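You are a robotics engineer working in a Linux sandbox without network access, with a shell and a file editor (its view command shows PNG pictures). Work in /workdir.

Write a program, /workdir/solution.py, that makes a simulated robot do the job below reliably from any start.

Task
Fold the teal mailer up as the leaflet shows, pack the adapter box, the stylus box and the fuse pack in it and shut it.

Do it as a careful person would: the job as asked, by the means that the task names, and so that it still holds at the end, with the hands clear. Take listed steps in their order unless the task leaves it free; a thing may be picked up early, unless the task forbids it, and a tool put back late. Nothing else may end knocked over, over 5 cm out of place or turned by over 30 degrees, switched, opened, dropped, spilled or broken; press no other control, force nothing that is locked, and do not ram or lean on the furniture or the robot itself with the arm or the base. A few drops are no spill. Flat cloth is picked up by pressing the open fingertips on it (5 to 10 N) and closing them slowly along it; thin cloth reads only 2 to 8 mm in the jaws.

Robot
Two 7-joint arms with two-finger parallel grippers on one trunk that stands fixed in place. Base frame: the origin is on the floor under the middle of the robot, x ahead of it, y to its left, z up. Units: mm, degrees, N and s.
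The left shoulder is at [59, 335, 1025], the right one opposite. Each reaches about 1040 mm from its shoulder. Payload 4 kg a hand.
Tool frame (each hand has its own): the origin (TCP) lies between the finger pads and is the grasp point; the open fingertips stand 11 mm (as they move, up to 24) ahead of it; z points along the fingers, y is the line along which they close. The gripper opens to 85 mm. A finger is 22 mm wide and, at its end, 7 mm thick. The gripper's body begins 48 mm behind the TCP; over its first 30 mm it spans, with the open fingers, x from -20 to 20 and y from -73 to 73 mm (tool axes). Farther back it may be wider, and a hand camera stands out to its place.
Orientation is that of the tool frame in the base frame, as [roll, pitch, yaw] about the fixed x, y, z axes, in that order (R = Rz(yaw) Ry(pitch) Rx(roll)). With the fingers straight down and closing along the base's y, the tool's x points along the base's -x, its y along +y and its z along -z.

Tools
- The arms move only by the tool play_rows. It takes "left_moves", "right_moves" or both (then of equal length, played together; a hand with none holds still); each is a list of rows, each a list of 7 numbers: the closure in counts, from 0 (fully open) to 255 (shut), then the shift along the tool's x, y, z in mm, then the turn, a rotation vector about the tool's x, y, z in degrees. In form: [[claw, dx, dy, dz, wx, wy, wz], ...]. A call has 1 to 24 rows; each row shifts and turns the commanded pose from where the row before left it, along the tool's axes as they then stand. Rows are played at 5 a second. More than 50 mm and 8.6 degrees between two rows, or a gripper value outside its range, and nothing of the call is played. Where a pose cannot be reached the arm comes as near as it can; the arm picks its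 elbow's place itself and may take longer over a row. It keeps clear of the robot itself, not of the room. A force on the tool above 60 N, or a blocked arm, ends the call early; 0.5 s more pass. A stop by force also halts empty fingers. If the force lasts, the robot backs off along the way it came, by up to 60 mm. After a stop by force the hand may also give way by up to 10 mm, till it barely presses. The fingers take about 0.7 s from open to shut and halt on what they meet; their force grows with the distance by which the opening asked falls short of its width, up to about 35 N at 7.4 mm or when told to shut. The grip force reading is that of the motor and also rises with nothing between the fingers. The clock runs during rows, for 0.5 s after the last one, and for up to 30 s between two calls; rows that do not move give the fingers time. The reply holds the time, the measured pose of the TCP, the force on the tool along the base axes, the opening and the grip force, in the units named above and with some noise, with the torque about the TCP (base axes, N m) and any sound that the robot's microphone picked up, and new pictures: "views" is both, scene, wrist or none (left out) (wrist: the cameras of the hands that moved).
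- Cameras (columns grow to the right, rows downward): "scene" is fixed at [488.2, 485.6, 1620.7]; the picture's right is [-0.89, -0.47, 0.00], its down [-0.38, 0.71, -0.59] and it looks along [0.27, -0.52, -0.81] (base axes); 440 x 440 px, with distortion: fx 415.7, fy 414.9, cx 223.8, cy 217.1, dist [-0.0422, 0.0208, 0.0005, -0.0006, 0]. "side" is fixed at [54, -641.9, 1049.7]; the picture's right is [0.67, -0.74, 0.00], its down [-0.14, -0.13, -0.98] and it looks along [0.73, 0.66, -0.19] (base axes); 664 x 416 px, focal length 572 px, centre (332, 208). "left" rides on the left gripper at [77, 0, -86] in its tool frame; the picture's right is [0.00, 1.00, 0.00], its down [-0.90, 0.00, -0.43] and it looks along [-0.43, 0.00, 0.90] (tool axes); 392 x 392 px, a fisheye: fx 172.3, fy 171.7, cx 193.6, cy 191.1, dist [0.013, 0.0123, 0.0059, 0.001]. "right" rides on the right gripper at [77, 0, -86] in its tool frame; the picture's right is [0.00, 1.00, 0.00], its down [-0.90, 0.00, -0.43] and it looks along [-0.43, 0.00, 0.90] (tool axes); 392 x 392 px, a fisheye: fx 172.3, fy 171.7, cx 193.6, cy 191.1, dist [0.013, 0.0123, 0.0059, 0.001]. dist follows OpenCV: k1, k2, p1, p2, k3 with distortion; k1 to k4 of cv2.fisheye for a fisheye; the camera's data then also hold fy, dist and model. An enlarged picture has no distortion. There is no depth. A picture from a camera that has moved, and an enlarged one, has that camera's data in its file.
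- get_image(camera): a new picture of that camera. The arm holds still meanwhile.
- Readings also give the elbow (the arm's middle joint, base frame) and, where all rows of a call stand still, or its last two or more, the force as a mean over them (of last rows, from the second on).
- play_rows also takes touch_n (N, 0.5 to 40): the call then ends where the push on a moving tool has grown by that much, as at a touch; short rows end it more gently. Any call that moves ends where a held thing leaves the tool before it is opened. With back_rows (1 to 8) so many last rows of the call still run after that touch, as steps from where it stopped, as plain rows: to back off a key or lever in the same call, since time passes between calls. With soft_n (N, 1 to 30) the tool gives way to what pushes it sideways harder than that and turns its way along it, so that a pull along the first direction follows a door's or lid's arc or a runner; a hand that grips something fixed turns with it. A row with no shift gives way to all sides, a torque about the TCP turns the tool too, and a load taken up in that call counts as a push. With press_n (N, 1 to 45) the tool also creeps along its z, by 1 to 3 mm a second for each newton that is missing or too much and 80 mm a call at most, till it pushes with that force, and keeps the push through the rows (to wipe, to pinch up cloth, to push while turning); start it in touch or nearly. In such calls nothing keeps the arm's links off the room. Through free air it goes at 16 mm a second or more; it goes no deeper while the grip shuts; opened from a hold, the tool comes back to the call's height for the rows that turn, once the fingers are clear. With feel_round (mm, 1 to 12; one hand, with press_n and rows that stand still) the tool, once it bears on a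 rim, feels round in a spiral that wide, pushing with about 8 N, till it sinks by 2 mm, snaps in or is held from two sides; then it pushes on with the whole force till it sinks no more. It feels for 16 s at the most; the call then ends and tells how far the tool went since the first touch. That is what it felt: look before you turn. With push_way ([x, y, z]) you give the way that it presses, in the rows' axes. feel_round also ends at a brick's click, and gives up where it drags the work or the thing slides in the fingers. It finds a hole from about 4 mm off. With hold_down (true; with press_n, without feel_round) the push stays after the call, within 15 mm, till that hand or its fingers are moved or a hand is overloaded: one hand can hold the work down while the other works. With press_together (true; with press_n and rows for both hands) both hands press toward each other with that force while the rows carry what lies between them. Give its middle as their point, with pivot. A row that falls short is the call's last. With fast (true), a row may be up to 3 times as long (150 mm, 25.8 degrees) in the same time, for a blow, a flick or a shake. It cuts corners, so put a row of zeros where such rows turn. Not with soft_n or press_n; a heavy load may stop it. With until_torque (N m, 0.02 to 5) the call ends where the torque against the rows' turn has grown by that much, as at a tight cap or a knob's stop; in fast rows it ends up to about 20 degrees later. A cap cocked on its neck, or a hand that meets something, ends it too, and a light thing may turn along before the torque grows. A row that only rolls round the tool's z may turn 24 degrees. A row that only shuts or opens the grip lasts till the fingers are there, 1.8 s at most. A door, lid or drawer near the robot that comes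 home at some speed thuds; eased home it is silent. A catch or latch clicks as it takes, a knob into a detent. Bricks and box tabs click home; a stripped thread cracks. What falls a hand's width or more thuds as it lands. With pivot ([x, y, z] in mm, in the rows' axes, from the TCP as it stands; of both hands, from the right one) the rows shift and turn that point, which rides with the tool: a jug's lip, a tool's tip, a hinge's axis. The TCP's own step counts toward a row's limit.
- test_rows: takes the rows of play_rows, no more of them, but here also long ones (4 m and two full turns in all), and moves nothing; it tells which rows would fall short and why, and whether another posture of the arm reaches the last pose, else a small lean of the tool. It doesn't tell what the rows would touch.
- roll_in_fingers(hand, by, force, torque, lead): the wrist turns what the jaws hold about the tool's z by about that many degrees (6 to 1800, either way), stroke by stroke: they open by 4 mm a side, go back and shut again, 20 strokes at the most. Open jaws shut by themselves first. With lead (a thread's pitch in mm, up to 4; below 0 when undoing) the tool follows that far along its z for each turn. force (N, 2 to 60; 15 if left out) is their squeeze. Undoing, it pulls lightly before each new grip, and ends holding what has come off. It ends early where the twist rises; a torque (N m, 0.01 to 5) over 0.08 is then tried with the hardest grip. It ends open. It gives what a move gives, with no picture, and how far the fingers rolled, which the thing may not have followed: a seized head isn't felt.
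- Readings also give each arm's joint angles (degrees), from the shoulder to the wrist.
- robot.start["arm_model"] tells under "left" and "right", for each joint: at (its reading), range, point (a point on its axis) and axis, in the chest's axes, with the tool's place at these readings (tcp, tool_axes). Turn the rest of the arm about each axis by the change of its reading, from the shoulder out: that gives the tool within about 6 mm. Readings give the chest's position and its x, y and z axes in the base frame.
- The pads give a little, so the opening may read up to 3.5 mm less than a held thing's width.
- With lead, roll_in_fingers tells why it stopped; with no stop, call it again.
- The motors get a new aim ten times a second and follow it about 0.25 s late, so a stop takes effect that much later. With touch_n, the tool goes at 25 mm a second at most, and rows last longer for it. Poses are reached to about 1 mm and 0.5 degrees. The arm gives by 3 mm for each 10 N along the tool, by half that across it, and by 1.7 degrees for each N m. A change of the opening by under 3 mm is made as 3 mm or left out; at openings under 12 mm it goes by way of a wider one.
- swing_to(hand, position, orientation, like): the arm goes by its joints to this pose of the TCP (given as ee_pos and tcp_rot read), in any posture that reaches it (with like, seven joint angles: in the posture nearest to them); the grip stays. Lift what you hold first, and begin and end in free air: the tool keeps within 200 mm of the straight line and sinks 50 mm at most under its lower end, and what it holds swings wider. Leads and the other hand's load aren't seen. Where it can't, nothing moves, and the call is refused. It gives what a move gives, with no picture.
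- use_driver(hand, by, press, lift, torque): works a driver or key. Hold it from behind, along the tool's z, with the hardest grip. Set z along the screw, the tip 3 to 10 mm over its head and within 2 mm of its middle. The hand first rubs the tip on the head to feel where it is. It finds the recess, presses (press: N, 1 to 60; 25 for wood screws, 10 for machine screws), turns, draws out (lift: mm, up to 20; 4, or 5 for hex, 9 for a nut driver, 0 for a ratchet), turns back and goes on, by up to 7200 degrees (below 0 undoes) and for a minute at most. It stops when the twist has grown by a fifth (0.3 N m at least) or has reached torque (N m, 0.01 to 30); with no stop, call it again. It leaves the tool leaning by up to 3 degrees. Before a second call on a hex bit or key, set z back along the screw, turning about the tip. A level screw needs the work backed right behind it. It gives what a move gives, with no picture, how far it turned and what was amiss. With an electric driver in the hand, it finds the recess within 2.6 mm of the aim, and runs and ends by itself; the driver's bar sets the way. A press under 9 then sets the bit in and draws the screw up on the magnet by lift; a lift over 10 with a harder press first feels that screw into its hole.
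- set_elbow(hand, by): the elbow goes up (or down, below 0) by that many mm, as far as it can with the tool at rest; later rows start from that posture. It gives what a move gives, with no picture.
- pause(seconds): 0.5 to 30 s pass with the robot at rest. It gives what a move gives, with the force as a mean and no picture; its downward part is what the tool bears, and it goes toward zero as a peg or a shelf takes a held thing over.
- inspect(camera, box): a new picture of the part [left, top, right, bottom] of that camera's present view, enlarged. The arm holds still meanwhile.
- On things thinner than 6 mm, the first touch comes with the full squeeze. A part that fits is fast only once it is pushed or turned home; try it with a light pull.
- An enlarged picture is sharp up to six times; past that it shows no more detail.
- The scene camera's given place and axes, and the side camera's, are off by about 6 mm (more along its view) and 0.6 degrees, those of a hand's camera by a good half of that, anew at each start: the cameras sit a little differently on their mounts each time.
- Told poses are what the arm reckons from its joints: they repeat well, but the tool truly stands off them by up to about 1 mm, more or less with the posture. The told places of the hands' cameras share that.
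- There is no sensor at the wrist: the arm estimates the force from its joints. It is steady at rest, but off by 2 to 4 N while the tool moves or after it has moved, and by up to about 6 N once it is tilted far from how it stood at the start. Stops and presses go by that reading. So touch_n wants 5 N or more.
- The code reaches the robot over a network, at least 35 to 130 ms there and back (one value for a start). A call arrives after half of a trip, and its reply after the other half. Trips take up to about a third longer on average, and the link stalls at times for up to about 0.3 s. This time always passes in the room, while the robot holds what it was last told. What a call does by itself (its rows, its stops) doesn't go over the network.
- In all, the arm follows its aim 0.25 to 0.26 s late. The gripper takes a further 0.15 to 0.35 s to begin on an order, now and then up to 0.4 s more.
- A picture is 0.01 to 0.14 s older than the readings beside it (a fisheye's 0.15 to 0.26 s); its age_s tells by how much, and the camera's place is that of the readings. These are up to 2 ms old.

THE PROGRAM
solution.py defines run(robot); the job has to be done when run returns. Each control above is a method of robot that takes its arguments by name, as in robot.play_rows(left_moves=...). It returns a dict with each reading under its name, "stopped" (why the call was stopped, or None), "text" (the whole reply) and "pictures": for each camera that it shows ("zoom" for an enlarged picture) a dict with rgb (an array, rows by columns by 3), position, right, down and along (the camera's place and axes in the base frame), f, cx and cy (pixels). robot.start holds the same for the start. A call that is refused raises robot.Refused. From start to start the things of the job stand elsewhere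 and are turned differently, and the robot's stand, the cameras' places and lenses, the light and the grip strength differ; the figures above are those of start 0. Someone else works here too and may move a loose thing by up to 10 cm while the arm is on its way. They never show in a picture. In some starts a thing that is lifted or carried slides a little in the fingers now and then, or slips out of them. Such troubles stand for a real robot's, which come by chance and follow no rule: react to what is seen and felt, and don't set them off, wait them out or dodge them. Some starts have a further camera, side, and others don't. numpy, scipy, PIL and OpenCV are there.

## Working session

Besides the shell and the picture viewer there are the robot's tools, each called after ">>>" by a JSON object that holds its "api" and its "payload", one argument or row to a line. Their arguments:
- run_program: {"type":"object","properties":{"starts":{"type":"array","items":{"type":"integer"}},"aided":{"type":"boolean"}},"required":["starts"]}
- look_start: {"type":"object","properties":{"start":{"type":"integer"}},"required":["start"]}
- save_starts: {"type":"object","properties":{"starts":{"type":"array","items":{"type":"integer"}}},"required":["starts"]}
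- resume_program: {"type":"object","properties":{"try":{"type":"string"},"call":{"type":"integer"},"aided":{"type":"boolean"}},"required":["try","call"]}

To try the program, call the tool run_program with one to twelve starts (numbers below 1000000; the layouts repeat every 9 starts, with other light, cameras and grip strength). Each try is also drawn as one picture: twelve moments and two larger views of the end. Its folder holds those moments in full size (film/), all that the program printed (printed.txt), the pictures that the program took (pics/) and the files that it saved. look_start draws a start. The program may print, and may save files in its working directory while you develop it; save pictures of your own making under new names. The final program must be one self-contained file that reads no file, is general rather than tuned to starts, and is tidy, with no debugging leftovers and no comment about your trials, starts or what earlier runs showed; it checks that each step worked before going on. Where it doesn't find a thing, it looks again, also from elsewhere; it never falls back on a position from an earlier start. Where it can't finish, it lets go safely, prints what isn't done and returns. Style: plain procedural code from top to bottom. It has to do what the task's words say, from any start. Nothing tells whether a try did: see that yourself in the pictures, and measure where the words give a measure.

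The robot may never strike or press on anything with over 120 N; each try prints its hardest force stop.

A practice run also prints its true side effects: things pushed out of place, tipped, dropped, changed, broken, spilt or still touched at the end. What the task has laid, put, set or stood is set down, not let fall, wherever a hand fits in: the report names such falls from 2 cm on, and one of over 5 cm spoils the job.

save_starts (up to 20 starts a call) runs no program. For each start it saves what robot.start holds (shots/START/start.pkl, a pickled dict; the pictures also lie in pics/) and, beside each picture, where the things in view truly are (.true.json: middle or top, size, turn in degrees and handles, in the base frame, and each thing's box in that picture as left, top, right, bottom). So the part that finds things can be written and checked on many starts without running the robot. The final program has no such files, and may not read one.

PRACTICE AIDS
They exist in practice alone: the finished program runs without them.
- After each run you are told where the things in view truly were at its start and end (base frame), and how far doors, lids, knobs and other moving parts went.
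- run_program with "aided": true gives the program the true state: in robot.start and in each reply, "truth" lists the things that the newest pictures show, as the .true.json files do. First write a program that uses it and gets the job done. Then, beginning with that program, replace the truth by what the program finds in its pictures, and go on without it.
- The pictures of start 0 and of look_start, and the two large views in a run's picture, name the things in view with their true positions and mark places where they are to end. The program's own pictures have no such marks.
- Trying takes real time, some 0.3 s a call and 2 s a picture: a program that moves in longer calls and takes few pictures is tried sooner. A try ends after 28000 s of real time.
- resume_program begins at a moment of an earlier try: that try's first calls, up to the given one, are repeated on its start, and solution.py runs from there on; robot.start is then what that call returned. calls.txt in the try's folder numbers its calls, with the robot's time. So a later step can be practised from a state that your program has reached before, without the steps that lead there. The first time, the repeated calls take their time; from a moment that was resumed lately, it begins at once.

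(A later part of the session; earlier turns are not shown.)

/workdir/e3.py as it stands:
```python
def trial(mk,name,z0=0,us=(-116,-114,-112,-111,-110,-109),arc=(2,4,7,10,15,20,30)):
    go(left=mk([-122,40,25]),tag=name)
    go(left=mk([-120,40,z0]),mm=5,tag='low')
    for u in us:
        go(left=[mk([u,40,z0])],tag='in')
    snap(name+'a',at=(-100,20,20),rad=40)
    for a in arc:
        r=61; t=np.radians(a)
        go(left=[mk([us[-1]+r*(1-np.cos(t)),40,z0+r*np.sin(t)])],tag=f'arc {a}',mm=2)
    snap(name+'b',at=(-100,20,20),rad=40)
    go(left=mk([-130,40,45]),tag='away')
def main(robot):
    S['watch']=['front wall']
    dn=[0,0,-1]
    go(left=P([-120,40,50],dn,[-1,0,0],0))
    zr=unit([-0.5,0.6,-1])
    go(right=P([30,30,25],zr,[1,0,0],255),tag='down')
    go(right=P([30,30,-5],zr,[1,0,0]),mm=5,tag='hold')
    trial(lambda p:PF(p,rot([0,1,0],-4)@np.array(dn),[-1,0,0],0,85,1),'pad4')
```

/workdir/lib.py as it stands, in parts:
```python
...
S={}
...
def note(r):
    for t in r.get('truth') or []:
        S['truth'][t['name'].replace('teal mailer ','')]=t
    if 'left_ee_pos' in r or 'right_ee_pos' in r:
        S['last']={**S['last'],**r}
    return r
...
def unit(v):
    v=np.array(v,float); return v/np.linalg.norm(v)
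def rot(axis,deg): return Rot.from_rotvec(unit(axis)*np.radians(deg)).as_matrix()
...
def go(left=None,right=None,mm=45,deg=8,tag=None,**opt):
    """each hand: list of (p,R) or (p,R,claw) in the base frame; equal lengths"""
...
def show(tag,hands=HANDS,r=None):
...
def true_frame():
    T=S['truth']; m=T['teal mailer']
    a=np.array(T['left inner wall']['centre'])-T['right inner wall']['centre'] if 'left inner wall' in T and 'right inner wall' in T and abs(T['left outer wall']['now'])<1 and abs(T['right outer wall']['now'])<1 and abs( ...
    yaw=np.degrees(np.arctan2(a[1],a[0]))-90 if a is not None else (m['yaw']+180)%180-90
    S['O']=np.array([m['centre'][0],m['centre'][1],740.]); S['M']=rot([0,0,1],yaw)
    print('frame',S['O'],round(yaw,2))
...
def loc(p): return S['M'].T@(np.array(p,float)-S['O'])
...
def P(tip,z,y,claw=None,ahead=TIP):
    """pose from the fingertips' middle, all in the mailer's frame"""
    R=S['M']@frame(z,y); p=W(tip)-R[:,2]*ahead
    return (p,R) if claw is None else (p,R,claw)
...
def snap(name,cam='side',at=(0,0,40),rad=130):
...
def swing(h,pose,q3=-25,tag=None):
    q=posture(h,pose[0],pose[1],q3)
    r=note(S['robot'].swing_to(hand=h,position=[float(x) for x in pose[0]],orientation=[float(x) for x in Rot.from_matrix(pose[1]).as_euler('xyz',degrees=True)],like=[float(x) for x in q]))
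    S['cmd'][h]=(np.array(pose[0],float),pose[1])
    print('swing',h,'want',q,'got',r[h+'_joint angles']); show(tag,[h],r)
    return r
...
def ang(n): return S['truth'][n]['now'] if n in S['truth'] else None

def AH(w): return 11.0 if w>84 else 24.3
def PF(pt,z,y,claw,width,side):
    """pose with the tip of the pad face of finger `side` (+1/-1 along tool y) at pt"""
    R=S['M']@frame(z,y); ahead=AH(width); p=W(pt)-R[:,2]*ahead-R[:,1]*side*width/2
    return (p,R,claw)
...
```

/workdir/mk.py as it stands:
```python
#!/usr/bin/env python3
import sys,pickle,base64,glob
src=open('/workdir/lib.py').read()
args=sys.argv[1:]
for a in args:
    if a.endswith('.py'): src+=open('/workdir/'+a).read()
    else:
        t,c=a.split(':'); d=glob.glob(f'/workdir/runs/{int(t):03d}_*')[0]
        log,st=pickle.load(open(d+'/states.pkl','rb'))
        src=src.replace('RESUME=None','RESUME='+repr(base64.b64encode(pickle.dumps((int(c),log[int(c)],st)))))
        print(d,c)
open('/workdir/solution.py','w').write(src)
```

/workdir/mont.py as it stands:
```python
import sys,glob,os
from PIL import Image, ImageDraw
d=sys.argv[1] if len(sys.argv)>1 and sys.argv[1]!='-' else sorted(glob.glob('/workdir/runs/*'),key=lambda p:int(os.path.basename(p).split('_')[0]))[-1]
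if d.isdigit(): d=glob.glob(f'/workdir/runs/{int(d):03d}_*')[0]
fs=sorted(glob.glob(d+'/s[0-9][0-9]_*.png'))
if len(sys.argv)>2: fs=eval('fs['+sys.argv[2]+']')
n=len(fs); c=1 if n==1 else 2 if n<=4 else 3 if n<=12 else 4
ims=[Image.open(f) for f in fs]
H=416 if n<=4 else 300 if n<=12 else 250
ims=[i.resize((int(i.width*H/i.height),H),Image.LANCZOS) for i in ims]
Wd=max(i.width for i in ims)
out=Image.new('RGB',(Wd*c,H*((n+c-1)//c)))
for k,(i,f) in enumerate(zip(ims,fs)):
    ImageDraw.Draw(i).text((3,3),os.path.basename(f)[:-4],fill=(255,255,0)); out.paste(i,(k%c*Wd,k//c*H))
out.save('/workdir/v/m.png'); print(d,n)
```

View /workdir/v/m.png

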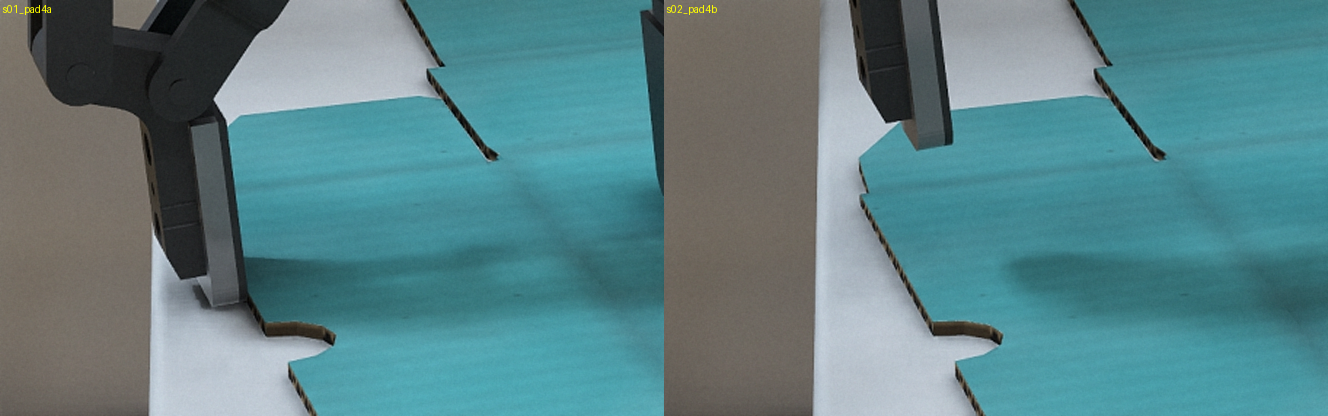

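```bash
cd /workdir; sed -i 's/zr=unit(\[-0.5,0.6,-1\])/zr=unit([0,0.9,-1])/; s/P(\[30,30,25\]/P([25,35,25]/; s/P(\[30,30,-5\]/P([25,35,-6]/' e3.py; ./mk.py e3.py 8:4
```

```text
/workdir/runs/008_start4 4
```

>>> {"api": "resume_program", "payload": {
  "try": "008_start4",
  "call": 4,
  "aided": true
}}

```text
start 4: the program ran to its end; ended at 36 s after 22 calls; force stops 0; side effects: post box is still touched; picture: runs/011_start4/film.png
truly, at the start (base frame, mm): teal mailer middle [612.0, 42.0, 741.0], turned -80.0 degrees; adapter box middle [686.0, 264.0, 748.0], turned -105.0 degrees; teal mailer inside top [616.0, 43.0, 743.0], turned -80.0 degrees; stylus box middle [774.0, 272.0, 748.0], turned -94.0 degrees; fuse pack middle [736.0, -339.0, 748.0], turned -124.0 degrees; teal mailer right front ear middle [550.0, -82.0, 741.0], turned to -0.0 degrees (shut 90.0, open 0.0); teal mailer right wall top middle [639.0, -115.0, 741.0], turned to -0.0 degrees (shut 90.0, open 0.0); teal mailer left inner wall middle [579.0, 233.0, 741.0], turned to -0.0 degrees (shut 90.0, open 0.0); teal mailer right outer wall middle [633.0, -81.0, 741.0], turned to -0.0 degrees (shut 90.0, open 0.0); teal mailer left front ear middle [512.0, 139.0, 741.0], turned to -0.0 degrees (shut 90.0, open 0.0); teal mailer right inner wall middle [645.0, -149.0, 741.0], turned to -0.0 degrees (shut 90.0, open 0.0); teal mailer left wall top middle [585.0, 200.0, 741.0], turned to -0.0 degrees (shut 90.0, open 0.0); teal mailer left outer wall middle [591.0, 166.0, 741.0], turned to -0.0 degrees (shut 90.0, open 0.0); teal mailer front wall middle [530.0, 28.0, 741.0], turned to 0.0 degrees (shut 90.0, open 0.0); teal mailer right back ear middle [711.0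, -55.0, 741.0], turned to 0.0 degrees (shut 90.0, open 0.0); teal mailer left back ear middle [673.0, 167.0, 741.0], turned to 0.0 degrees (shut 90.0, open 0.0)
truly, at the end (base frame, mm): teal mailer middle [614.0, 44.0, 741.0], turned -80.0 degrees; adapter box middle [686.0, 264.0, 748.0], turned -105.0 degrees; teal mailer inside top [618.0, 44.0, 743.0], turned -80.0 degrees; stylus box middle [774.0, 272.0, 748.0], turned -94.0 degrees; fuse pack middle [736.0, -339.0, 748.0], turned -124.0 degrees; teal mailer back wall middle [696.0, 57.0, 741.0], turned to 0.0 degrees (shut 90.0, open 0.0); teal mailer front wall middle [532.0, 30.0, 742.0], turned to 0.2 degrees (shut 90.0, open 0.0); teal mailer left front ear middle [515.0, 141.0, 742.0], turned to 0.0 degrees (shut 90.0, open 0.0); teal mailer left back ear middle [675.0, 168.0, 741.0], turned to 0.0 degrees (shut 90.0, open 0.0); teal mailer left outer wall middle [593.0, 167.0, 741.0], turned to 0.0 degrees (shut 90.0, open 0.0); teal mailer lid middle [776.0, 71.0, 742.0], turned to -0.0 degrees (shut 90.0, open 0.0); teal mailer right back ear middle [713.0, -54.0, 742.0], turned to 0.0 degrees (shut 90.0, open 0.0); teal mailer left wall top middle [587.0, 201.0, 742.0], turned to -0.0 degrees (shut 90.0, open 0.0); teal mailer right outer wall middle [634.0, -80.0, 741.0], turned to 0.0 degrees (shut 90.0, open 0.0); teal mailer right front ear middle [552.0, -81.0, 742.0], turned to -0.0 degrees (shut 90.0, open 0.0); teal mailer left lid wing middle [758.0, 174.0, 742.0], turned to 0.0 degrees (shut 90.0, open 0.0)
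truly, parts that move: teal mailer right front ear turns from 90 (shut) to 0 (open) degrees: -0 at the start, -0 to -0 on the way, -0 at the end; teal mailer right wall top turns from 90 (shut) to 0 (open) degrees: -0 at the start, -0 to -0 on the way, -0 at the end; teal mailer left inner wall turns from 90 (shut) to 0 (open) degrees: -0 at the start, -0 to -0 on the way, -0 at the end; teal mailer right outer wall turns from 90 (shut) to 0 (open) degrees: -0 at the start, -0 to -0 on the way, 0 at the end; teal mailer left front ear turns from 90 (shut) to 0 (open) degrees: -0 at the start, -0 to -0 on the way, 0 at the end; teal mailer right inner wall turns from 90 (shut) to 0 (open) degrees: -0 at the start, -0 to -0 on the way, -0 at the end; teal mailer left wall top turns from 90 (shut) to 0 (open) degrees: -0 at the start, -0 to -0 on the way, -0 at the end; teal mailer left outer wall turns from 90 (shut) to 0 (open) degrees: -0 at the start, -0 to -0 on the way, 0 at the end
#6 [down] t=16.4 r: [25.8 19.  43.3] err [0.8 0.2 0.5] 0.2 F [-0.7  0.   1. ] w 0.0 | 0.0 | [0. 0. 1.] -80.0 0
#7 [hold] t=18.4 r: [25.5 18.7 27.2] err [ 0.5 -0.1 15.4] 0.6 F [-7.3 -3.5 23.2] w 0.0 | 0.0 | [0.2 1.  1. ] -80.0 0
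#8 [pad4] t=19.4 l: [-81.1  39.2  39.4] err [-0.6 -0.9  0.5] 0.2 F [-1.7  0.3  0.7] w 85.1 | 0.0 | [0.2 1.  1. ] -80.0 0
#9 [low] t=21.2 l: [-79.   40.1  14.4] err [-0.7  0.   0.5] 0.1 F [-1.5  0.9 -0.1] w 85.1 | 0.0 | [0.2 1.  1. ] -80.0 0
#10 [in] t=22.0 l: [-75.3  40.1  14.6] err [-0.9 -0.1  0.7] 0.1 F [-2.8 -0.7 -1.3] w 85.1 | 0.0 | [0.2 1.  1. ] -80.0 0
#11 [in] t=22.8 l: [-73.1  39.9  14.7] err [-0.7 -0.2  0.8] 0.1 F [-1.1  1.  -0.4] w 85.1 | 0.0 | [0.2 1.  1. ] -80.0 0
#12 [in] t=23.7 l: [-71.3  39.4  14.2] err [-0.8 -0.7  0.3] 0.1 F [-1.3  0.7  0.2] w 85.1 | 0.0 | [0.2 1.  1. ] -80.0 0
#13 [in] t=24.4 l: [-70.7  40.3  14.8] err [-1.3  0.1  0.9] 0.1 F [-3.6  0.3 -0.5] w 85.1 | 0.1 | [1.2 0.8 1. ] -80.0 0
#14 [in] t=25.2 l: [-70.5  40.3  14.4] err [-2.1 -0.1  0.5] 0.3 F [-5.4  1.2  0.9] w 85.1 | 0.0 | [1.2 0.8 1. ] -80.0 0
#15 [in] t=26.0 l: [-70.3  40.4  14.5] err [-2.9 -0.1  0.6] 0.3 F [-5.1  1.   0.2] w 85.1 | 0.0 | [1.2 0.8 1. ] -80.0 0
  angles pad4a {} base [1.2 0.8 1. ] -80.0 0
#18 [arc 2] t=27.3 l: [-70.2  40.5  15.8] err [-2.9  0.  -0.3] 0.3 F [-5.4  1.3  0. ] w 85.1 | 1.4 | [1.2 0.8 1. ] -80.0 0
#19 [arc 4] t=28.3 l: [-69.6  40.4  17.6] err [-2.4  0.  -0.6] 0.3 F [-4.9  1.  -0.9] w 85.1 | 3.1 | [1.3 1.8 1. ] -80.0 0
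#20 [arc 7] t=29.3 l: [-69.2  40.4  20. ] err [-2.4 -0.  -1.4] 0.4 F [-3.8  2.1 -0.7] w 85.1 | 5.3 | [2.3 1.6 1. ] -80.0 0
#21 [arc 10] t=30.3 l: [-66.4  40.   25.1] err [ 0.1 -0.   0.6] 0.1 F [-1.4  0.1 -1.4] w 85.1 | 0.2 | [2.3 1.6 1. ] -80.0 0
#22 [arc 15] t=32.2 l: [-64.9  40.7  29.3] err [ 0.2  0.8 -0.4] 0.1 F [-0.   1.5  0.7] w 85.1 | 0.2 | [2.3 1.6 1. ] -80.0 0
#23 [arc 20] t=33.4 l: [-63.3  40.9  34.9] err [0.3 0.9 0.1] 0.1 F [-1.   2.   0.2] w 85.1 | 0.2 | [2.3 1.6 1. ] -80.0 0
#24 [arc 30] t=35.1 l: [-58.9  40.3  44.3] err [ 0.2  0.4 -0.1] 0.1 F [-1.   2.2 -0.3] w 85.1 | 0.2 | [2.3 1.6 1. ] -80.0 0
  angles pad4b {} base [2.3 1.6 1. ] -80.0 0
#26 [away] t=36.4 l: [-87.9  40.7  58.7] err [ 0.4  0.7 -0.2] 0.1 F [ 0.1  0.3 -1.1] w 85.1 | 0.2 | [2.3 1.6 1. ] -80.0 0
calls 26 real 30
```

```bash
cd /workdir; python3 mont.py; head -8 $(ls -d runs/*|tail -1)/printed.txt
```

```text
/workdir/runs/011_start4 2
#6 [down] t=16.4 r: [25.8 19.  43.3] err [0.8 0.2 0.5] 0.2 F [-0.7  0.   1. ] w 0.0 | 0.0 | [0. 0. 1.] -80.0 0
#7 [hold] t=18.4 r: [25.5 18.7 27.2] err [ 0.5 -0.1 15.4] 0.6 F [-7.3 -3.5 23.2] w 0.0 | 0.0 | [0.2 1.  1. ] -80.0 0
#8 [pad4] t=19.4 l: [-81.1  39.2  39.4] err [-0.6 -0.9  0.5] 0.2 F [-1.7  0.3  0.7] w 85.1 | 0.0 | [0.2 1.  1. ] -80.0 0
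#9 [low] t=21.2 l: [-79.   40.1  14.4] err [-0.7  0.   0.5] 0.1 F [-1.5  0.9 -0.1] w 85.1 | 0.0 | [0.2 1.  1. ] -80.0 0
#10 [in] t=22.0 l: [-75.3  40.1  14.6] err [-0.9 -0.1  0.7] 0.1 F [-2.8 -0.7 -1.3] w 85.1 | 0.0 | [0.2 1.  1. ] -80.0 0
#11 [in] t=22.8 l: [-73.1  39.9  14.7] err [-0.7 -0.2  0.8] 0.1 F [-1.1  1.  -0.4] w 85.1 | 0.0 | [0.2 1.  1. ] -80.0 0
#12 [in] t=23.7 l: [-71.3  39.4  14.2] err [-0.8 -0.7  0.3] 0.1 F [-1.3  0.7  0.2] w 85.1 | 0.0 | [0.2 1.  1. ] -80.0 0
#13 [in] t=24.4 l: [-70.7  40.3  14.8] err [-1.3  0.1  0.9] 0.1 F [-3.6  0.3 -0.5] w 85.1 | 0.1 | [1.2 0.8 1. ] -80.0 0
```

View /workdir/v/m.png

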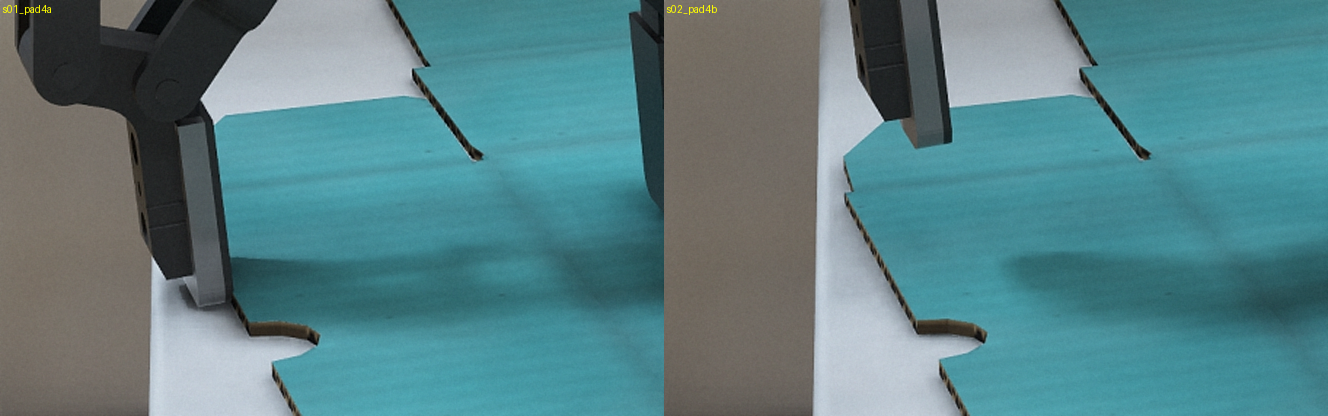

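```bash
cd /workdir; cat > e4.py <<'E'
def main(robot):
    S['watch']=['front wall']
    dn=[0,0,-1]
    go(left=P([-190,40,80],unit([1,0,-1]),[0,-1,0],255))
    zr=unit([0,0.9,-1])
    go(right=P([35,-10,25],zr,[1,0,0],255),tag='down')
    go(right=P([35,-10,1],zr,[1,0,0]),mm=5,tag='hold')
    go(right=P([-15,-10,1],zr,[1,0,0]),mm=10,tag='drag')
    go(right=P([-15,-10,10],zr,[1,0,0]),mm=10,tag='up')
    true_frame()
    go(right=P([35,-10,10],zr,[1,0,0],255),tag='down')
    go(right=P([35,-10,-3],zr,[1,0,0]),mm=5,tag='hold')
    zl=unit([1,0,-1]); y=[-1,0,0]
    def tip(a,r=45):
        t=np.radians(a); return P([-51.5-r*np.cos(t)-4*np.sin(t)-2,30,1.5+r*np.sin(t)-6*np.cos(t)],zl,y,255)
    go(left=[P([-150,30,60],zl,y),P([-150,30,-22],zl,y),P([-100,30,-22],zl,y)],tag='under')
    snap('under',at=(-80,20,20),rad=90)
    go(left=[S['cmd']['left']]*4,tag='zero')
    for a in (-15,-5,5,15,30):
        go(left=[tip(a)]*4,tag=f'push {a}')
    go(left=[tip(15),tip(0),tip(-15),tip(-25)],tag='rel')
    for top in (60,90,120):
        go(left=[tip(a) for a in range(-20 if top==60 else top-80,top+1,10)]+[tip(top)]*3,tag=f'push {top}')
        snap(f'p{top}',at=(-60,20,20),rad=90)
        go(left=[tip(a) for a in range(top,max(top-81,-21),-10)],tag='rel')
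        for i in range(2):
            note(robot.pause(seconds=2)); show('wait',['left'])
E
./mk.py e4.py 8:4
```

```text
/workdir/runs/008_start4 4
```

>>> {"api": "resume_program", "payload": {
  "try": "008_start4",
  "call": 4,
  "aided": true
}}

```text
start 4: the program ran to its end; ended at 72 s after 32 calls; force stops 0; side effects: post box is still touched; picture: runs/012_start4/film.png
truly, at the start (base frame, mm): teal mailer middle [612.0, 42.0, 741.0], turned -80.0 degrees; adapter box middle [686.0, 264.0, 748.0], turned -105.0 degrees; teal mailer inside top [616.0, 43.0, 743.0], turned -80.0 degrees; stylus box middle [774.0, 272.0, 748.0], turned -94.0 degrees; fuse pack middle [736.0, -339.0, 748.0], turned -124.0 degrees; teal mailer right front ear middle [550.0, -82.0, 741.0], turned to -0.0 degrees (shut 90.0, open 0.0); teal mailer right wall top middle [639.0, -115.0, 741.0], turned to -0.0 degrees (shut 90.0, open 0.0); teal mailer left inner wall middle [579.0, 233.0, 741.0], turned to -0.0 degrees (shut 90.0, open 0.0); teal mailer right outer wall middle [633.0, -81.0, 741.0], turned to -0.0 degrees (shut 90.0, open 0.0); teal mailer left front ear middle [512.0, 139.0, 741.0], turned to -0.0 degrees (shut 90.0, open 0.0); teal mailer right inner wall middle [645.0, -149.0, 741.0], turned to -0.0 degrees (shut 90.0, open 0.0); teal mailer left wall top middle [585.0, 200.0, 741.0], turned to -0.0 degrees (shut 90.0, open 0.0); teal mailer left outer wall middle [591.0, 166.0, 741.0], turned to -0.0 degrees (shut 90.0, open 0.0); teal mailer front wall middle [530.0, 28.0, 741.0], turned to 0.0 degrees (shut 90.0, open 0.0); teal mailer right back ear middle [711.0, -55.0, 741.0], turned to 0.0 degrees (shut 90.0, open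 0.0); teal mailer left back ear middle [673.0, 167.0, 741.0], turned to 0.0 degrees (shut 90.0, open 0.0)
truly, at the end (base frame, mm): teal mailer middle [589.0, 43.0, 741.0], turned -84.0 degrees; adapter box middle [686.0, 264.0, 748.0], turned -105.0 degrees; teal mailer inside top [593.0, 43.0, 743.0], turned -84.0 degrees; stylus box middle [774.0, 272.0, 748.0], turned -94.0 degrees; fuse pack middle [736.0, -339.0, 748.0], turned -124.0 degrees; teal mailer front wall middle [521.0, 35.0, 767.0], turned to 55.6 degrees (shut 90.0, open 0.0); teal mailer back wall middle [672.0, 52.0, 742.0], turned to 0.2 degrees (shut 90.0, open 0.0); teal mailer left front ear middle [509.0, 147.0, 766.0], turned to -0.0 degrees (shut 90.0, open 0.0); teal mailer right back ear middle [683.0, -60.0, 742.0], turned to 0.1 degrees (shut 90.0, open 0.0); teal mailer right outer wall middle [603.0, -82.0, 742.0], turned to 0.7 degrees (shut 90.0, open 0.0); teal mailer right front ear middle [534.0, -77.0, 766.0], turned to 0.0 degrees (shut 90.0, open 0.0); teal mailer lid middle [753.0, 60.0, 742.0], turned to -0.0 degrees (shut 90.0, open 0.0); teal mailer right wall top middle [607.0, -116.0, 742.0], turned to -0.0 degrees (shut 90.0, open 0.0); teal mailer left back ear middle [658.0, 163.0, 742.0], turned to 0.3 degrees (shut 90.0, open 0.0); teal mailer left outer wall middle [576.0, 167.0, 742.0], turned to 0.6 degrees (shut 90.0, open 0.0); teal mailer right lid wing middle [764.0, -44.0, 742.0], turned to 0.1 degrees (shut 90.0, open 0.0)
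truly, parts that move: teal mailer right front ear turns from 90 (shut) to 0 (open) degrees: -0 at the start, -0 to -0 on the way, 0 at the end; teal mailer right wall top turns from 90 (shut) to 0 (open) degrees: -0 at the start, -0 to -0 on the way, -0 at the end; teal mailer left inner wall turns from 90 (shut) to 0 (open) degrees: -0 at the start, -0 to -0 on the way, -0 at the end; teal mailer right outer wall turns from 90 (shut) to 0 (open) degrees: -0 at the start, -0 to 1.4 on the way, 0.7 at the end; teal mailer left front ear turns from 90 (shut) to 0 (open) degrees: -0 at the start, -0 to -0 on the way, -0 at the end; teal mailer right inner wall turns from 90 (shut) to 0 (open) degrees: -0 at the start, -0 to -0 on the way, -0 at the end; teal mailer left wall top turns from 90 (shut) to 0 (open) degrees: -0 at the start, -0 to -0 on the way, 0 at the end; teal mailer left outer wall turns from 90 (shut) to 0 (open) degrees: -0 at the start, -0 to 1.2 on the way, 0.6 at the end
2.0 0
#17 [push -5] t=34.1 l: [-120.7   31.2    3.7] err [-5.8  0.7 -4.9] 0.9 F [-9.6  3.7 -2.9] w 0.0 | 8.4 | [3.1 0.7 2. ] -82.0 1
#18 [push 5] t=35.5 l: [-120.9   31.4   11.7] err [-5.3  1.  -4.7] 0.9 F [-8.1  3.8 -5.7] w 0.0 | 9.7 | [4.1 0.7 4. ] -82.0 3
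#19 [push 15] t=36.9 l: [-116.2   31.8   22.9] err [-1.4  1.7 -1.4] 0.1 F [-5.4  1.3 -0.4] w 0.0 | 12.6 | [6.1 1.5 7. ] -83.0 6
#20 [push 30] t=38.2 l: [-113.5   31.7   34.6] err [-2.2  1.5 -1.2] 0.2 F [-5.4  2.  -1.3] w 0.0 | 15.0 | [ 6.1  1.5 10. ] -83.0 9
#21 [rel] t=39.6 l: [-120.7   29.4   -2.4] err [-11.1  -1.5   3.6] 0.9 F [-23.2   4.5  16.4] w 0.0 | 3.4 | [6.1 1.5 1. ] -83.0 0
#22 [push 60] t=42.6 l: [-98.3  31.   53.2] err [-2.   0.8 -1.2] 0.2 F [-3.6  0.5  0.5] w 0.0 | 43.7 | [7.2 2.4 7. ] -84.0 6
  angles p60 {'back wall': 6, 'front wall': 44, 'left outer wall': 1, 'right outer wall': 1} base [7.2 2.4 7. ] -84.0 6
#24 [rel] t=45.2 l: [-121.1   28.9    0.6] err [-9.6 -1.9  3.2] 0.7 F [-17.1   1.3  13.3] w 0.0 | 19.9 | [6.2 2.5 1. ] -84.0 0
#25 [wait] t=47.8 l: [-121.1   28.9    0.4] err [-9.6 -1.9  3. ] 0.7 F [-16.7   1.1  13. ] w 0.0 | 19.9 | [6.2 2.5 1. ] -84.0 0
#26 [wait] t=50.4 l: [-121.1   28.9    0.4] err [-9.6 -1.9  3. ] 0.7 F [-16.8   1.   12.9] w 0.0 | 19.9 | [6.2 2.5 1. ] -84.0 0
#27 [push 90] t=53.4 l: [-75.9  31.6  62.9] err [-1.5  1.5 -0.6] 0.1 F [-3.3  1.9  1.1] w 0.0 | 76.8 | [7.2 2.4 4. ] -84.0 3
  angles p90 {'back wall': 3, 'front wall': 77, 'left outer wall': 1, 'right outer wall': 1} base [7.2 2.4 4. ] -84.0 3
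#29 [rel] t=56.0 l: [-115.    30.3   20.5] err [0.4 0.4 0.1] 0.4 F [1.  0.6 2.8] w 0.0 | 38.4 | [6.2 2.5 1. ] -84.0 0
#30 [wait] t=58.6 l: [-115.1   30.3   20.8] err [0.3 0.4 0.4] 0.3 F [0.8 0.7 2.9] w 0.0 | 38.4 | [6.2 2.5 1. ] -84.0 0
#31 [wait] t=61.1 l: [-115.    30.3   20.8] err [0.4 0.4 0.4] 0.3 F [0.9 0.7 2.8] w 0.0 | 38.3 | [6.2 2.5 1. ] -84.0 0
#32 [push 120] t=64.1 l: [-51.4  31.3  62.1] err [-0.1  1.3  1.7] 0.2 F [-2.2  0.6  2.1] w 0.0 | 107.5 | [6.2 2.5 1. ] -84.0 0
  angles p120 {'front wall': 108, 'left outer wall': 1, 'right outer wall': 1} base [6.2 2.5 1. ] -84.0 0
#34 [rel] t=66.8 l: [-107.8   30.3   43.1] err [-0.3  0.3  0.3] 0.3 F [ 2.  -0.7  3.6] w 0.0 | 55.6 | [6.2 2.5 1. ] -84.0 0
#35 [wait] t=69.3 l: [-107.5   30.2   43.5] err [-0.   0.2  0.7] 0.3 F [ 2.2 -0.6  3.5] w 0.0 | 55.6 | [6.2 2.5 1. ] -84.0 0
#36 [wait] t=71.9 l: [-107.5   30.2   43.5] err [-0.   0.2  0.7] 0.3 F [ 2.4 -0.5  3.5] w 0.0 | 55.6 | [6.2 2.5 1. ] -84.0 0
calls 36 real 72
```

```bash
cd /workdir; python3 mont.py; head -8 $(ls -d runs/*|tail -1)/printed.txt
```

```text
/workdir/runs/012_start4 4
#6 [down] t=19.9 r: [ 35.2 -25.2  43.1] err [0.1 0.9 0.3] 0.3 F [0.2 0.5 1.8] w 0.0 | 0.0 | [0. 0. 1.] -80.0 0
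#7 [hold] t=21.5 r: [ 35.9 -26.2  27.4] err [0.9 0.  8.6] 0.2 F [-3.8 -2.9 14. ] w 0.0 | 0.0 | [0.2 1.  1. ] -80.0 0
#8 [drag] t=23.1 r: [ -9.  -27.   27.6] err [6.  0.1 8.8] 0.9 F [ 5.3 -0.7 11.5] w 0.0 | 0.1 | [-26.    2.5   1. ] -81.0 0
#9 [up] t=23.9 r: [-14.7 -26.4  28.2] err [ 0.3 -0.3  0.4] 0.1 F [ 0.2 -0.6  2.1] w 0.0 | 0.1 | [-28.9   3.    1. ] -81.0 0
frame [583.  40. 740.] 4.9
#10 [down] t=24.6 r: [ 35.  -25.8  28.1] err [0.  0.3 0.3] 0.4 F [ 0.2 -0.4  1.2] w 0.0 | 0.1 | [ 1.  -0.1  2. ] -81.0 0
#11 [hold] t=25.8 r: [ 35.4 -25.5  27.2] err [ 0.3  0.6 12.4] 0.4 F [-6.6 -3.9 19.7] w 0.0 | 0.1 | [ 1.  -0.1  1. ] -81.0 0
#12 [under] t=29.6 l: [-120.9   31.    -6.2] err [-4.   0.7 -1.2] 0.4 F [-8.6  1.7  2.9] w 0.0 | 3.2 | [3.1 0.7 1. ] -82.0 0
```

View /workdir/v/m.png

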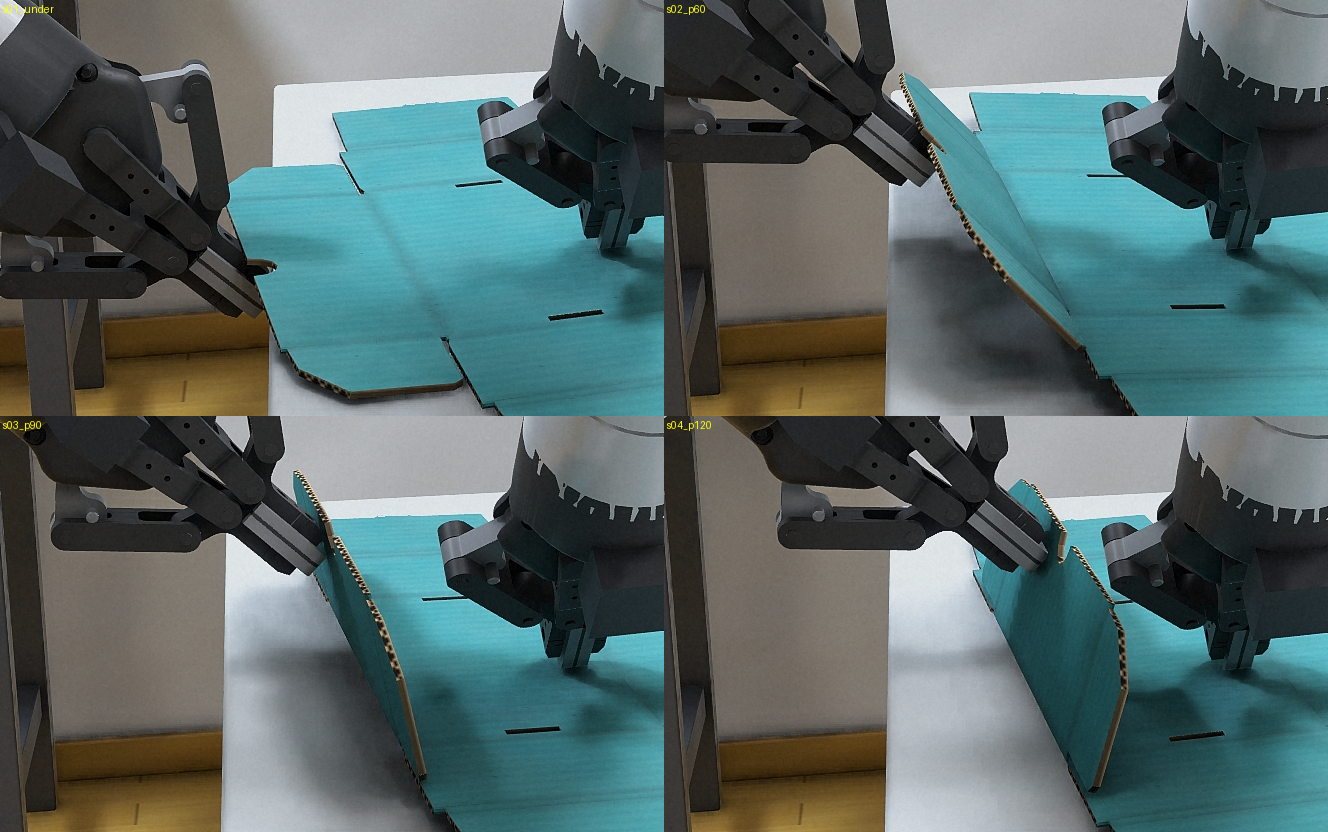

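```bash
cd /workdir
cat > e5.py <<'E'
def main(robot):
    S['watch']=['front wall']
    zr=unit([0,0.9,-1])
    zl=unit([1,0,-1]); y=[-1,0,0]
    def tip(a,r=45,zl=zl):
        t=np.radians(a); return P([6-51.5-r*np.cos(t)-5*np.sin(t),30,1.5+r*np.sin(t)-3*np.cos(t)],zl,y,255)
    go(left=[tip(a) for a in range(50,121,10)],tag='120')
    go(right=[P([35,-10,10],zr,[1,0,0]),P([35,-150,150],zr,[1,0,0])],tag='off')
    z2=unit([0.6,0,-1])
    for top,wait in ((130,0),(130,0),(130,15),(150,0),(170,0),(180,0)):
        go(left=[tip(a,zl=z2) for a in range(110,top+1,10)]+[tip(top,zl=z2)]*3,tag=f'push {top}')
        if wait: note(robot.pause(seconds=wait)); show('wait',['left'])
        if top>140: snap(f'p{top}',at=(-40,20,20),rad=80)
        go(left=[tip(a,zl=z2) for a in range(top,109,-10)]+[tip(a) for a in range(100,49,-10)],tag='rel')
        go(left=[tip(a) for a in range(50,111,10)])
    go(left=[tip(a) for a in range(100,49,-10)],tag='rel')
    snap('end',at=(-40,20,20),rad=80)
E
./mk.py e5.py 12:34
```

```text
/workdir/runs/012_start4 34
```

>>> {"api": "resume_program", "payload": {
  "try": "012_start4",
  "call": 34,
  "aided": true
}}

```text
start 4: the program ran to its end; ended at 139 s after 27 calls; force stops 0; side effects: none; picture: runs/013_start4/film.png
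truly, at the start (base frame, mm): teal mailer middle [612.0, 42.0, 741.0], turned -80.0 degrees; adapter box middle [686.0, 264.0, 748.0], turned -105.0 degrees; teal mailer inside top [616.0, 43.0, 743.0], turned -80.0 degrees; stylus box middle [774.0, 272.0, 748.0], turned -94.0 degrees; fuse pack middle [736.0, -339.0, 748.0], turned -124.0 degrees; teal mailer right front ear middle [550.0, -82.0, 741.0], turned to -0.0 degrees (shut 90.0, open 0.0); teal mailer right wall top middle [639.0, -115.0, 741.0], turned to -0.0 degrees (shut 90.0, open 0.0); teal mailer left inner wall middle [579.0, 233.0, 741.0], turned to -0.0 degrees (shut 90.0, open 0.0); teal mailer right outer wall middle [633.0, -81.0, 741.0], turned to -0.0 degrees (shut 90.0, open 0.0); teal mailer left front ear middle [512.0, 139.0, 741.0], turned to -0.0 degrees (shut 90.0, open 0.0); teal mailer right inner wall middle [645.0, -149.0, 741.0], turned to -0.0 degrees (shut 90.0, open 0.0); teal mailer left wall top middle [585.0, 200.0, 741.0], turned to -0.0 degrees (shut 90.0, open 0.0); teal mailer left outer wall middle [591.0, 166.0, 741.0], turned to -0.0 degrees (shut 90.0, open 0.0); teal mailer front wall middle [530.0, 28.0, 741.0], turned to 0.0 degrees (shut 90.0, open 0.0); teal mailer right back ear middle [711.0, -55.0, 741.0], turned to 0.0 degrees (shut 90.0, open 0.0); teal mailer left back ear middle [673.0, 167.0, 741.0], turned to 0.0 degrees (shut 90.0, open 0.0)
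truly, at the end (base frame, mm): teal mailer middle [682.0, 49.0, 742.0], turned -85.0 degrees; adapter box middle [730.0, 278.0, 748.0], turned -82.0 degrees; teal mailer inside top [686.0, 49.0, 743.0], turned -85.0 degrees; stylus box middle [779.0, 274.0, 748.0], turned -88.0 degrees; fuse pack middle [736.0, -339.0, 748.0], turned -124.0 degrees; teal mailer front wall middle [609.0, 42.0, 764.0], turned to 45.4 degrees (shut 90.0, open 0.0); teal mailer left front ear middle [599.0, 154.0, 763.0], turned to -0.0 degrees (shut 90.0, open 0.0); teal mailer right front ear middle [620.0, -70.0, 763.0], turned to 0.0 degrees (shut 90.0, open 0.0); teal mailer right wall top middle [696.0, -110.0, 742.0], turned to -0.0 degrees (shut 90.0, open 0.0); teal mailer right inner wall middle [699.0, -144.0, 742.0], turned to 0.0 degrees (shut 90.0, open 0.0); teal mailer right outer wall middle [693.0, -76.0, 742.0], turned to 0.0 degrees (shut 90.0, open 0.0); teal mailer left outer wall middle [671.0, 173.0, 742.0], turned to 0.0 degrees (shut 90.0, open 0.0); teal mailer right back ear middle [773.0, -56.0, 742.0], turned to 0.1 degrees (shut 90.0, open 0.0); teal mailer left wall top middle [668.0, 208.0, 742.0], turned to 0.0 degrees (shut 90.0, open 0.0); teal mailer left inner wall middle [665.0, 242.0, 742.0], turned to 0.0 degrees (shut 90.0, open 0.0); teal mailer back wall middle [765.0, 56.0, 742.0], turned to -0.2 degrees (shut 90.0, open 0.0)
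truly, parts that move: teal mailer right front ear turns from 90 (shut) to 0 (open) degrees: -0 at the start, -0 to -0 on the way, 0 at the end; teal mailer right wall top turns from 90 (shut) to 0 (open) degrees: -0 at the start, -0 to -0 on the way, -0 at the end; teal mailer left inner wall turns from 90 (shut) to 0 (open) degrees: -0 at the start, -0 to -0 on the way, 0 at the end; teal mailer right outer wall turns from 90 (shut) to 0 (open) degrees: -0 at the start, -0 to 1.4 on the way, 0 at the end; teal mailer left front ear turns from 90 (shut) to 0 (open) degrees: -0 at the start, -0 to -0 on the way, -0 at the end; teal mailer right inner wall turns from 90 (shut) to 0 (open) degrees: -0 at the start, -0 to -0 on the way, 0 at the end; teal mailer left wall top turns from 90 (shut) to 0 (open) degrees: -0 at the start, -0 to -0 on the way, 0 at the end; teal mailer left outer wall turns from 90 (shut) to 0 (open) degrees: -0 at the start, -0 to 1.2 on the way, 0 at the end
#35 [120] t=69.0 l: [-45.7  30.7  59.6] err [-1.5  0.6  0.7] 0.1 F [-2.4  1.2  1.3] w 0.0 | 114.9 | [6.2 2.5 1. ] -84.0 0
#36 [off] t=71.5 r: [  35.2 -165.   167. ] err [ 0.1  1.1 -0.8] 0.2 F [0.1 0.3 2. ] w 0.0 | 75.7 | [39.9 -3.4  2. ] -87.0 1
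#37 [push 130] t=73.8 l: [-32.5  29.9  58.7] err [ 0.3 -0.1  0.2] 0.3 F [-2.1  0.2  1.2] w 0.0 | 75.2 | [48.8 -4.2  2. ] -87.0 1
#38 [rel] t=76.6 l: [-95.2  29.8  51. ] err [ 0.  -0.2 -0. ] 0.1 F [ 0.9 -0.5  3.2] w 0.0 | 59.1 | [48.8 -4.2  2. ] -87.0 0
#40 [push 130] t=80.9 l: [-33.8  30.1  59.3] err [-1.   0.   0.8] 0.3 F [-2.4  0.8  3.6] w 0.0 | 46.7 | [76.1 -1.5  2. ] -86.0 0
#41 [rel] t=83.8 l: [-95.5  30.3  51.4] err [-0.3  0.2  0.4] 0.2 F [-1.7 -0.5  1.9] w 0.0 | 46.8 | [76.1 -1.5  2. ] -86.0 0
#43 [push 130] t=88.0 l: [-33.1  30.4  58.8] err [-0.4  0.4  0.3] 0.2 F [-1.1  0.8  4.6] w 0.0 | 46.3 | [77.1 -1.6  2. ] -86.0 0
#44 [wait] t=103.6 l: [-33.   30.5  58.8] err [-0.3  0.5  0.3] 0.2 F [-0.8  1.2  4.9] w 0.0 | 46.4 | [77.1 -1.6  2. ] -86.0 0
#45 [rel] t=106.6 l: [-95.4  29.8  50.9] err [-0.2 -0.3 -0.1] 0.2 F [ 0.  -0.6  3.2] w 0.0 | 46.4 | [77.1 -1.6  2. ] -86.0 0
#47 [push 150] t=111.3 l: [-21.6  30.6  47.3] err [-0.2  0.5  0.1] 0.3 F [-2.   0.1  2.7] w 0.0 | 33.6 | [99.4  0.5  2. ] -85.0 0
  angles p150 {'front wall': 34} base [99.4  0.5  2. ] -85.0 0
#50 [rel] t=115.1 l: [-95.2  30.6  51.4] err [-0.1  0.6  0.4] 0.2 F [ 1.7 -1.   2.4] w 0.0 | 45.4 | [99.4  0.5  2. ] -85.0 0
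#52 [push 170] t=120.3 l: [-14.3  30.5  33. ] err [0.  0.5 0.2] 0.2 F [-1.3  1.6  1.6] w 0.0 | 45.4 | [99.4  0.5  2. ] -85.0 0
  angles p170 {'front wall': 45} base [99.4  0.5  2. ] -85.0 0
#54 [rel] t=124.6 l: [-95.1  30.5  50.9] err [ 0.   0.5 -0.1] 0.3 F [-0.4  0.4  2.8] w 0.0 | 45.4 | [99.4  0.5  2. ] -85.0 0
#56 [push 180] t=130.1 l: [-12.8  30.4  24.5] err [ 0.1  0.4 -0.6] 0.3 F [-1.8 -1.   1.7] w 0.0 | 45.4 | [99.4  0.5  2. ] -85.0 0
  angles p180 {'front wall': 45} base [99.4  0.5  2. ] -85.0 0
#58 [rel] t=134.6 l: [-95.3  30.7  50.8] err [-0.2  0.6 -0.2] 0.4 F [-0.1  0.6  2.9] w 0.0 | 45.4 | [99.4  0.5  2. ] -85.0 0
#60 [rel] t=138.5 l: [-95.5  30.4  50.3] err [-0.3  0.3 -0.7] 0.4 F [-0.6 -0.1  2.4] w 0.0 | 45.4 | [99.4  0.5  2. ] -85.0 0
  angles end {'front wall': 45} base [99.4  0.5  2. ] -85.0 0
calls 61 real 110
```

```bash
cd /workdir; python3 mont.py
```

```text
/workdir/runs/013_start4 4
```

View /workdir/v/m.png

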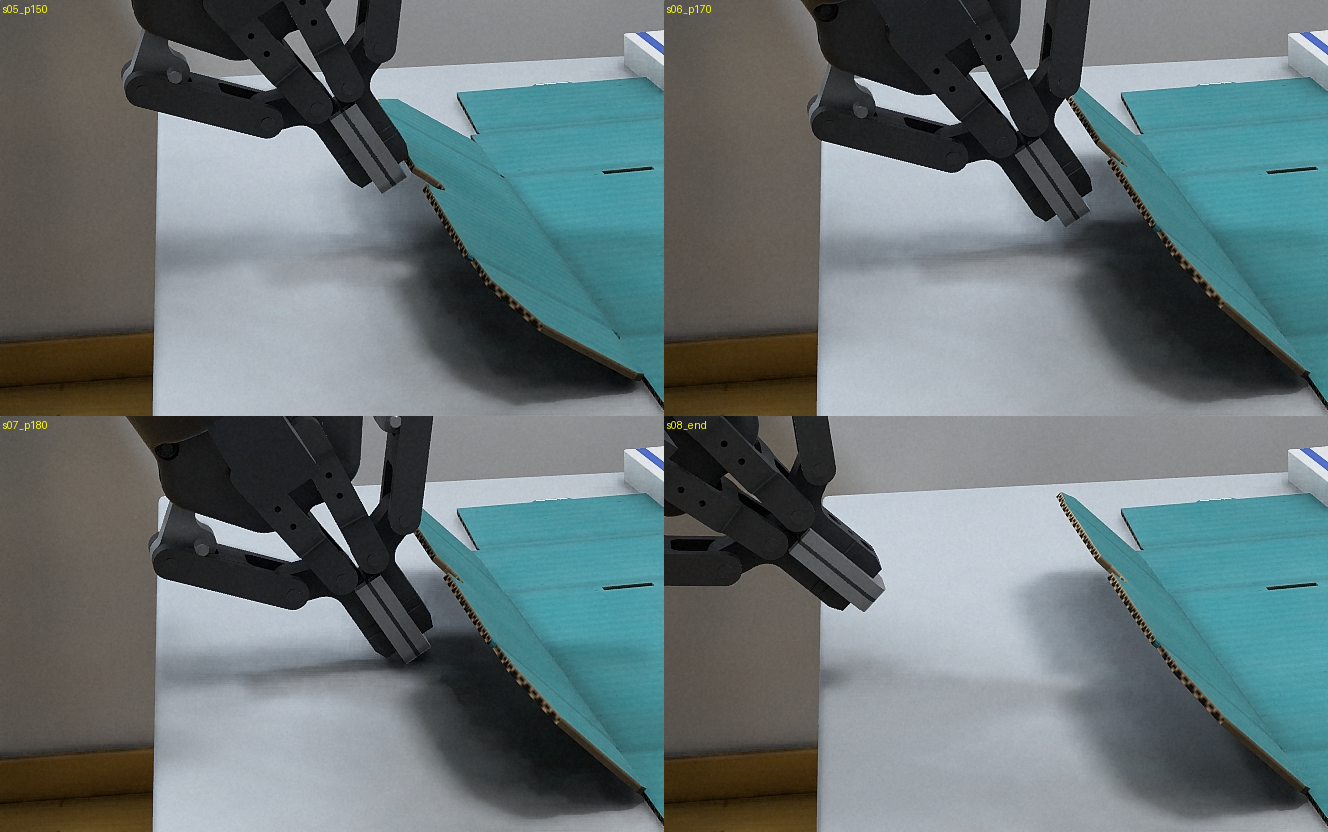

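```bash
cd /workdir
python3 - <<'E'
s=open('/workdir/lib.py').read()
s=s.replace("def AH(w): return 11.0 if w>84 else 24.3","def AH(w): return 11+(np.sqrt(57.15**2-(w/2-4.9)**2)-43.0)*13.3/13.9")
open('/workdir/lib.py','w').write(s)
E
cat > e6.py <<'E'
def main(robot):
    true_frame(); S['watch']=['left outer wall','left wall top','left inner wall']
    dn=np.array([0,0,-1.])
    for c in (30,60,90,120,150,180,200,220,240,255,0):
        r=go(left=[S['cmd']['left']+(c,)]*3); print(c,r['left_grip_width'],end='; ')
    print()
    zr=rot([1,0,0],20)@dn
    swing('right',P([0,-20,150],zr,[1,0,0],0,11))
    zl=rot([1,0,0],-3)@dn; y=[0,-1,0]
    mk=lambda p:PF(p,zl,y,0,85,-1)
    swing('left',mk([-25,235,150]))
    go(left=mk([-25,232,20]),right=P([0,-20,20],zr,[1,0,0],0,11),tag='down')
    go(right=P([0,-20,4],zr,[1,0,0],0,11),mm=5,tag='near')
    go(right=[S['cmd']['right']]*6,press_n=25,push_way=list(map(float,S['cmd']['right'][1].T@dn)),hold_down=True,tag='hold')
    print(S['last']['text'])
    for over,step in ((3,3),(6,3),(6,8)):
        e=224+loc(S['truth']['teal mailer']['centre'])[1]
        go(left=mk([-25,e+5,10]),tag='at')
        go(left=[mk([-25,e+4,-0.5])]*2,mm=5,tag='low')
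        go(left=[mk([-25,e-over,-0.5])],mm=2,tag='in')
        arc=lambda a:mk([-25,e-over-65*(1-np.cos(np.radians(a))),-0.5+65*np.sin(np.radians(a))])
        for a0,a1 in ((0,10),(10,25),(25,45)):
            go(left=[arc(a) for a in np.linspace(a0,a1,int((a1-a0)/step)+2)[1:]],tag=f'arc {a1}')
        snap(f'o{over}',at=(0,180,20),rad=80)
        go(left=[mk([-25,e+5,60])],tag='away')
        if ang('left inner wall')>3: break
E
./mk.py e6.py
```

```text
(no output)
```

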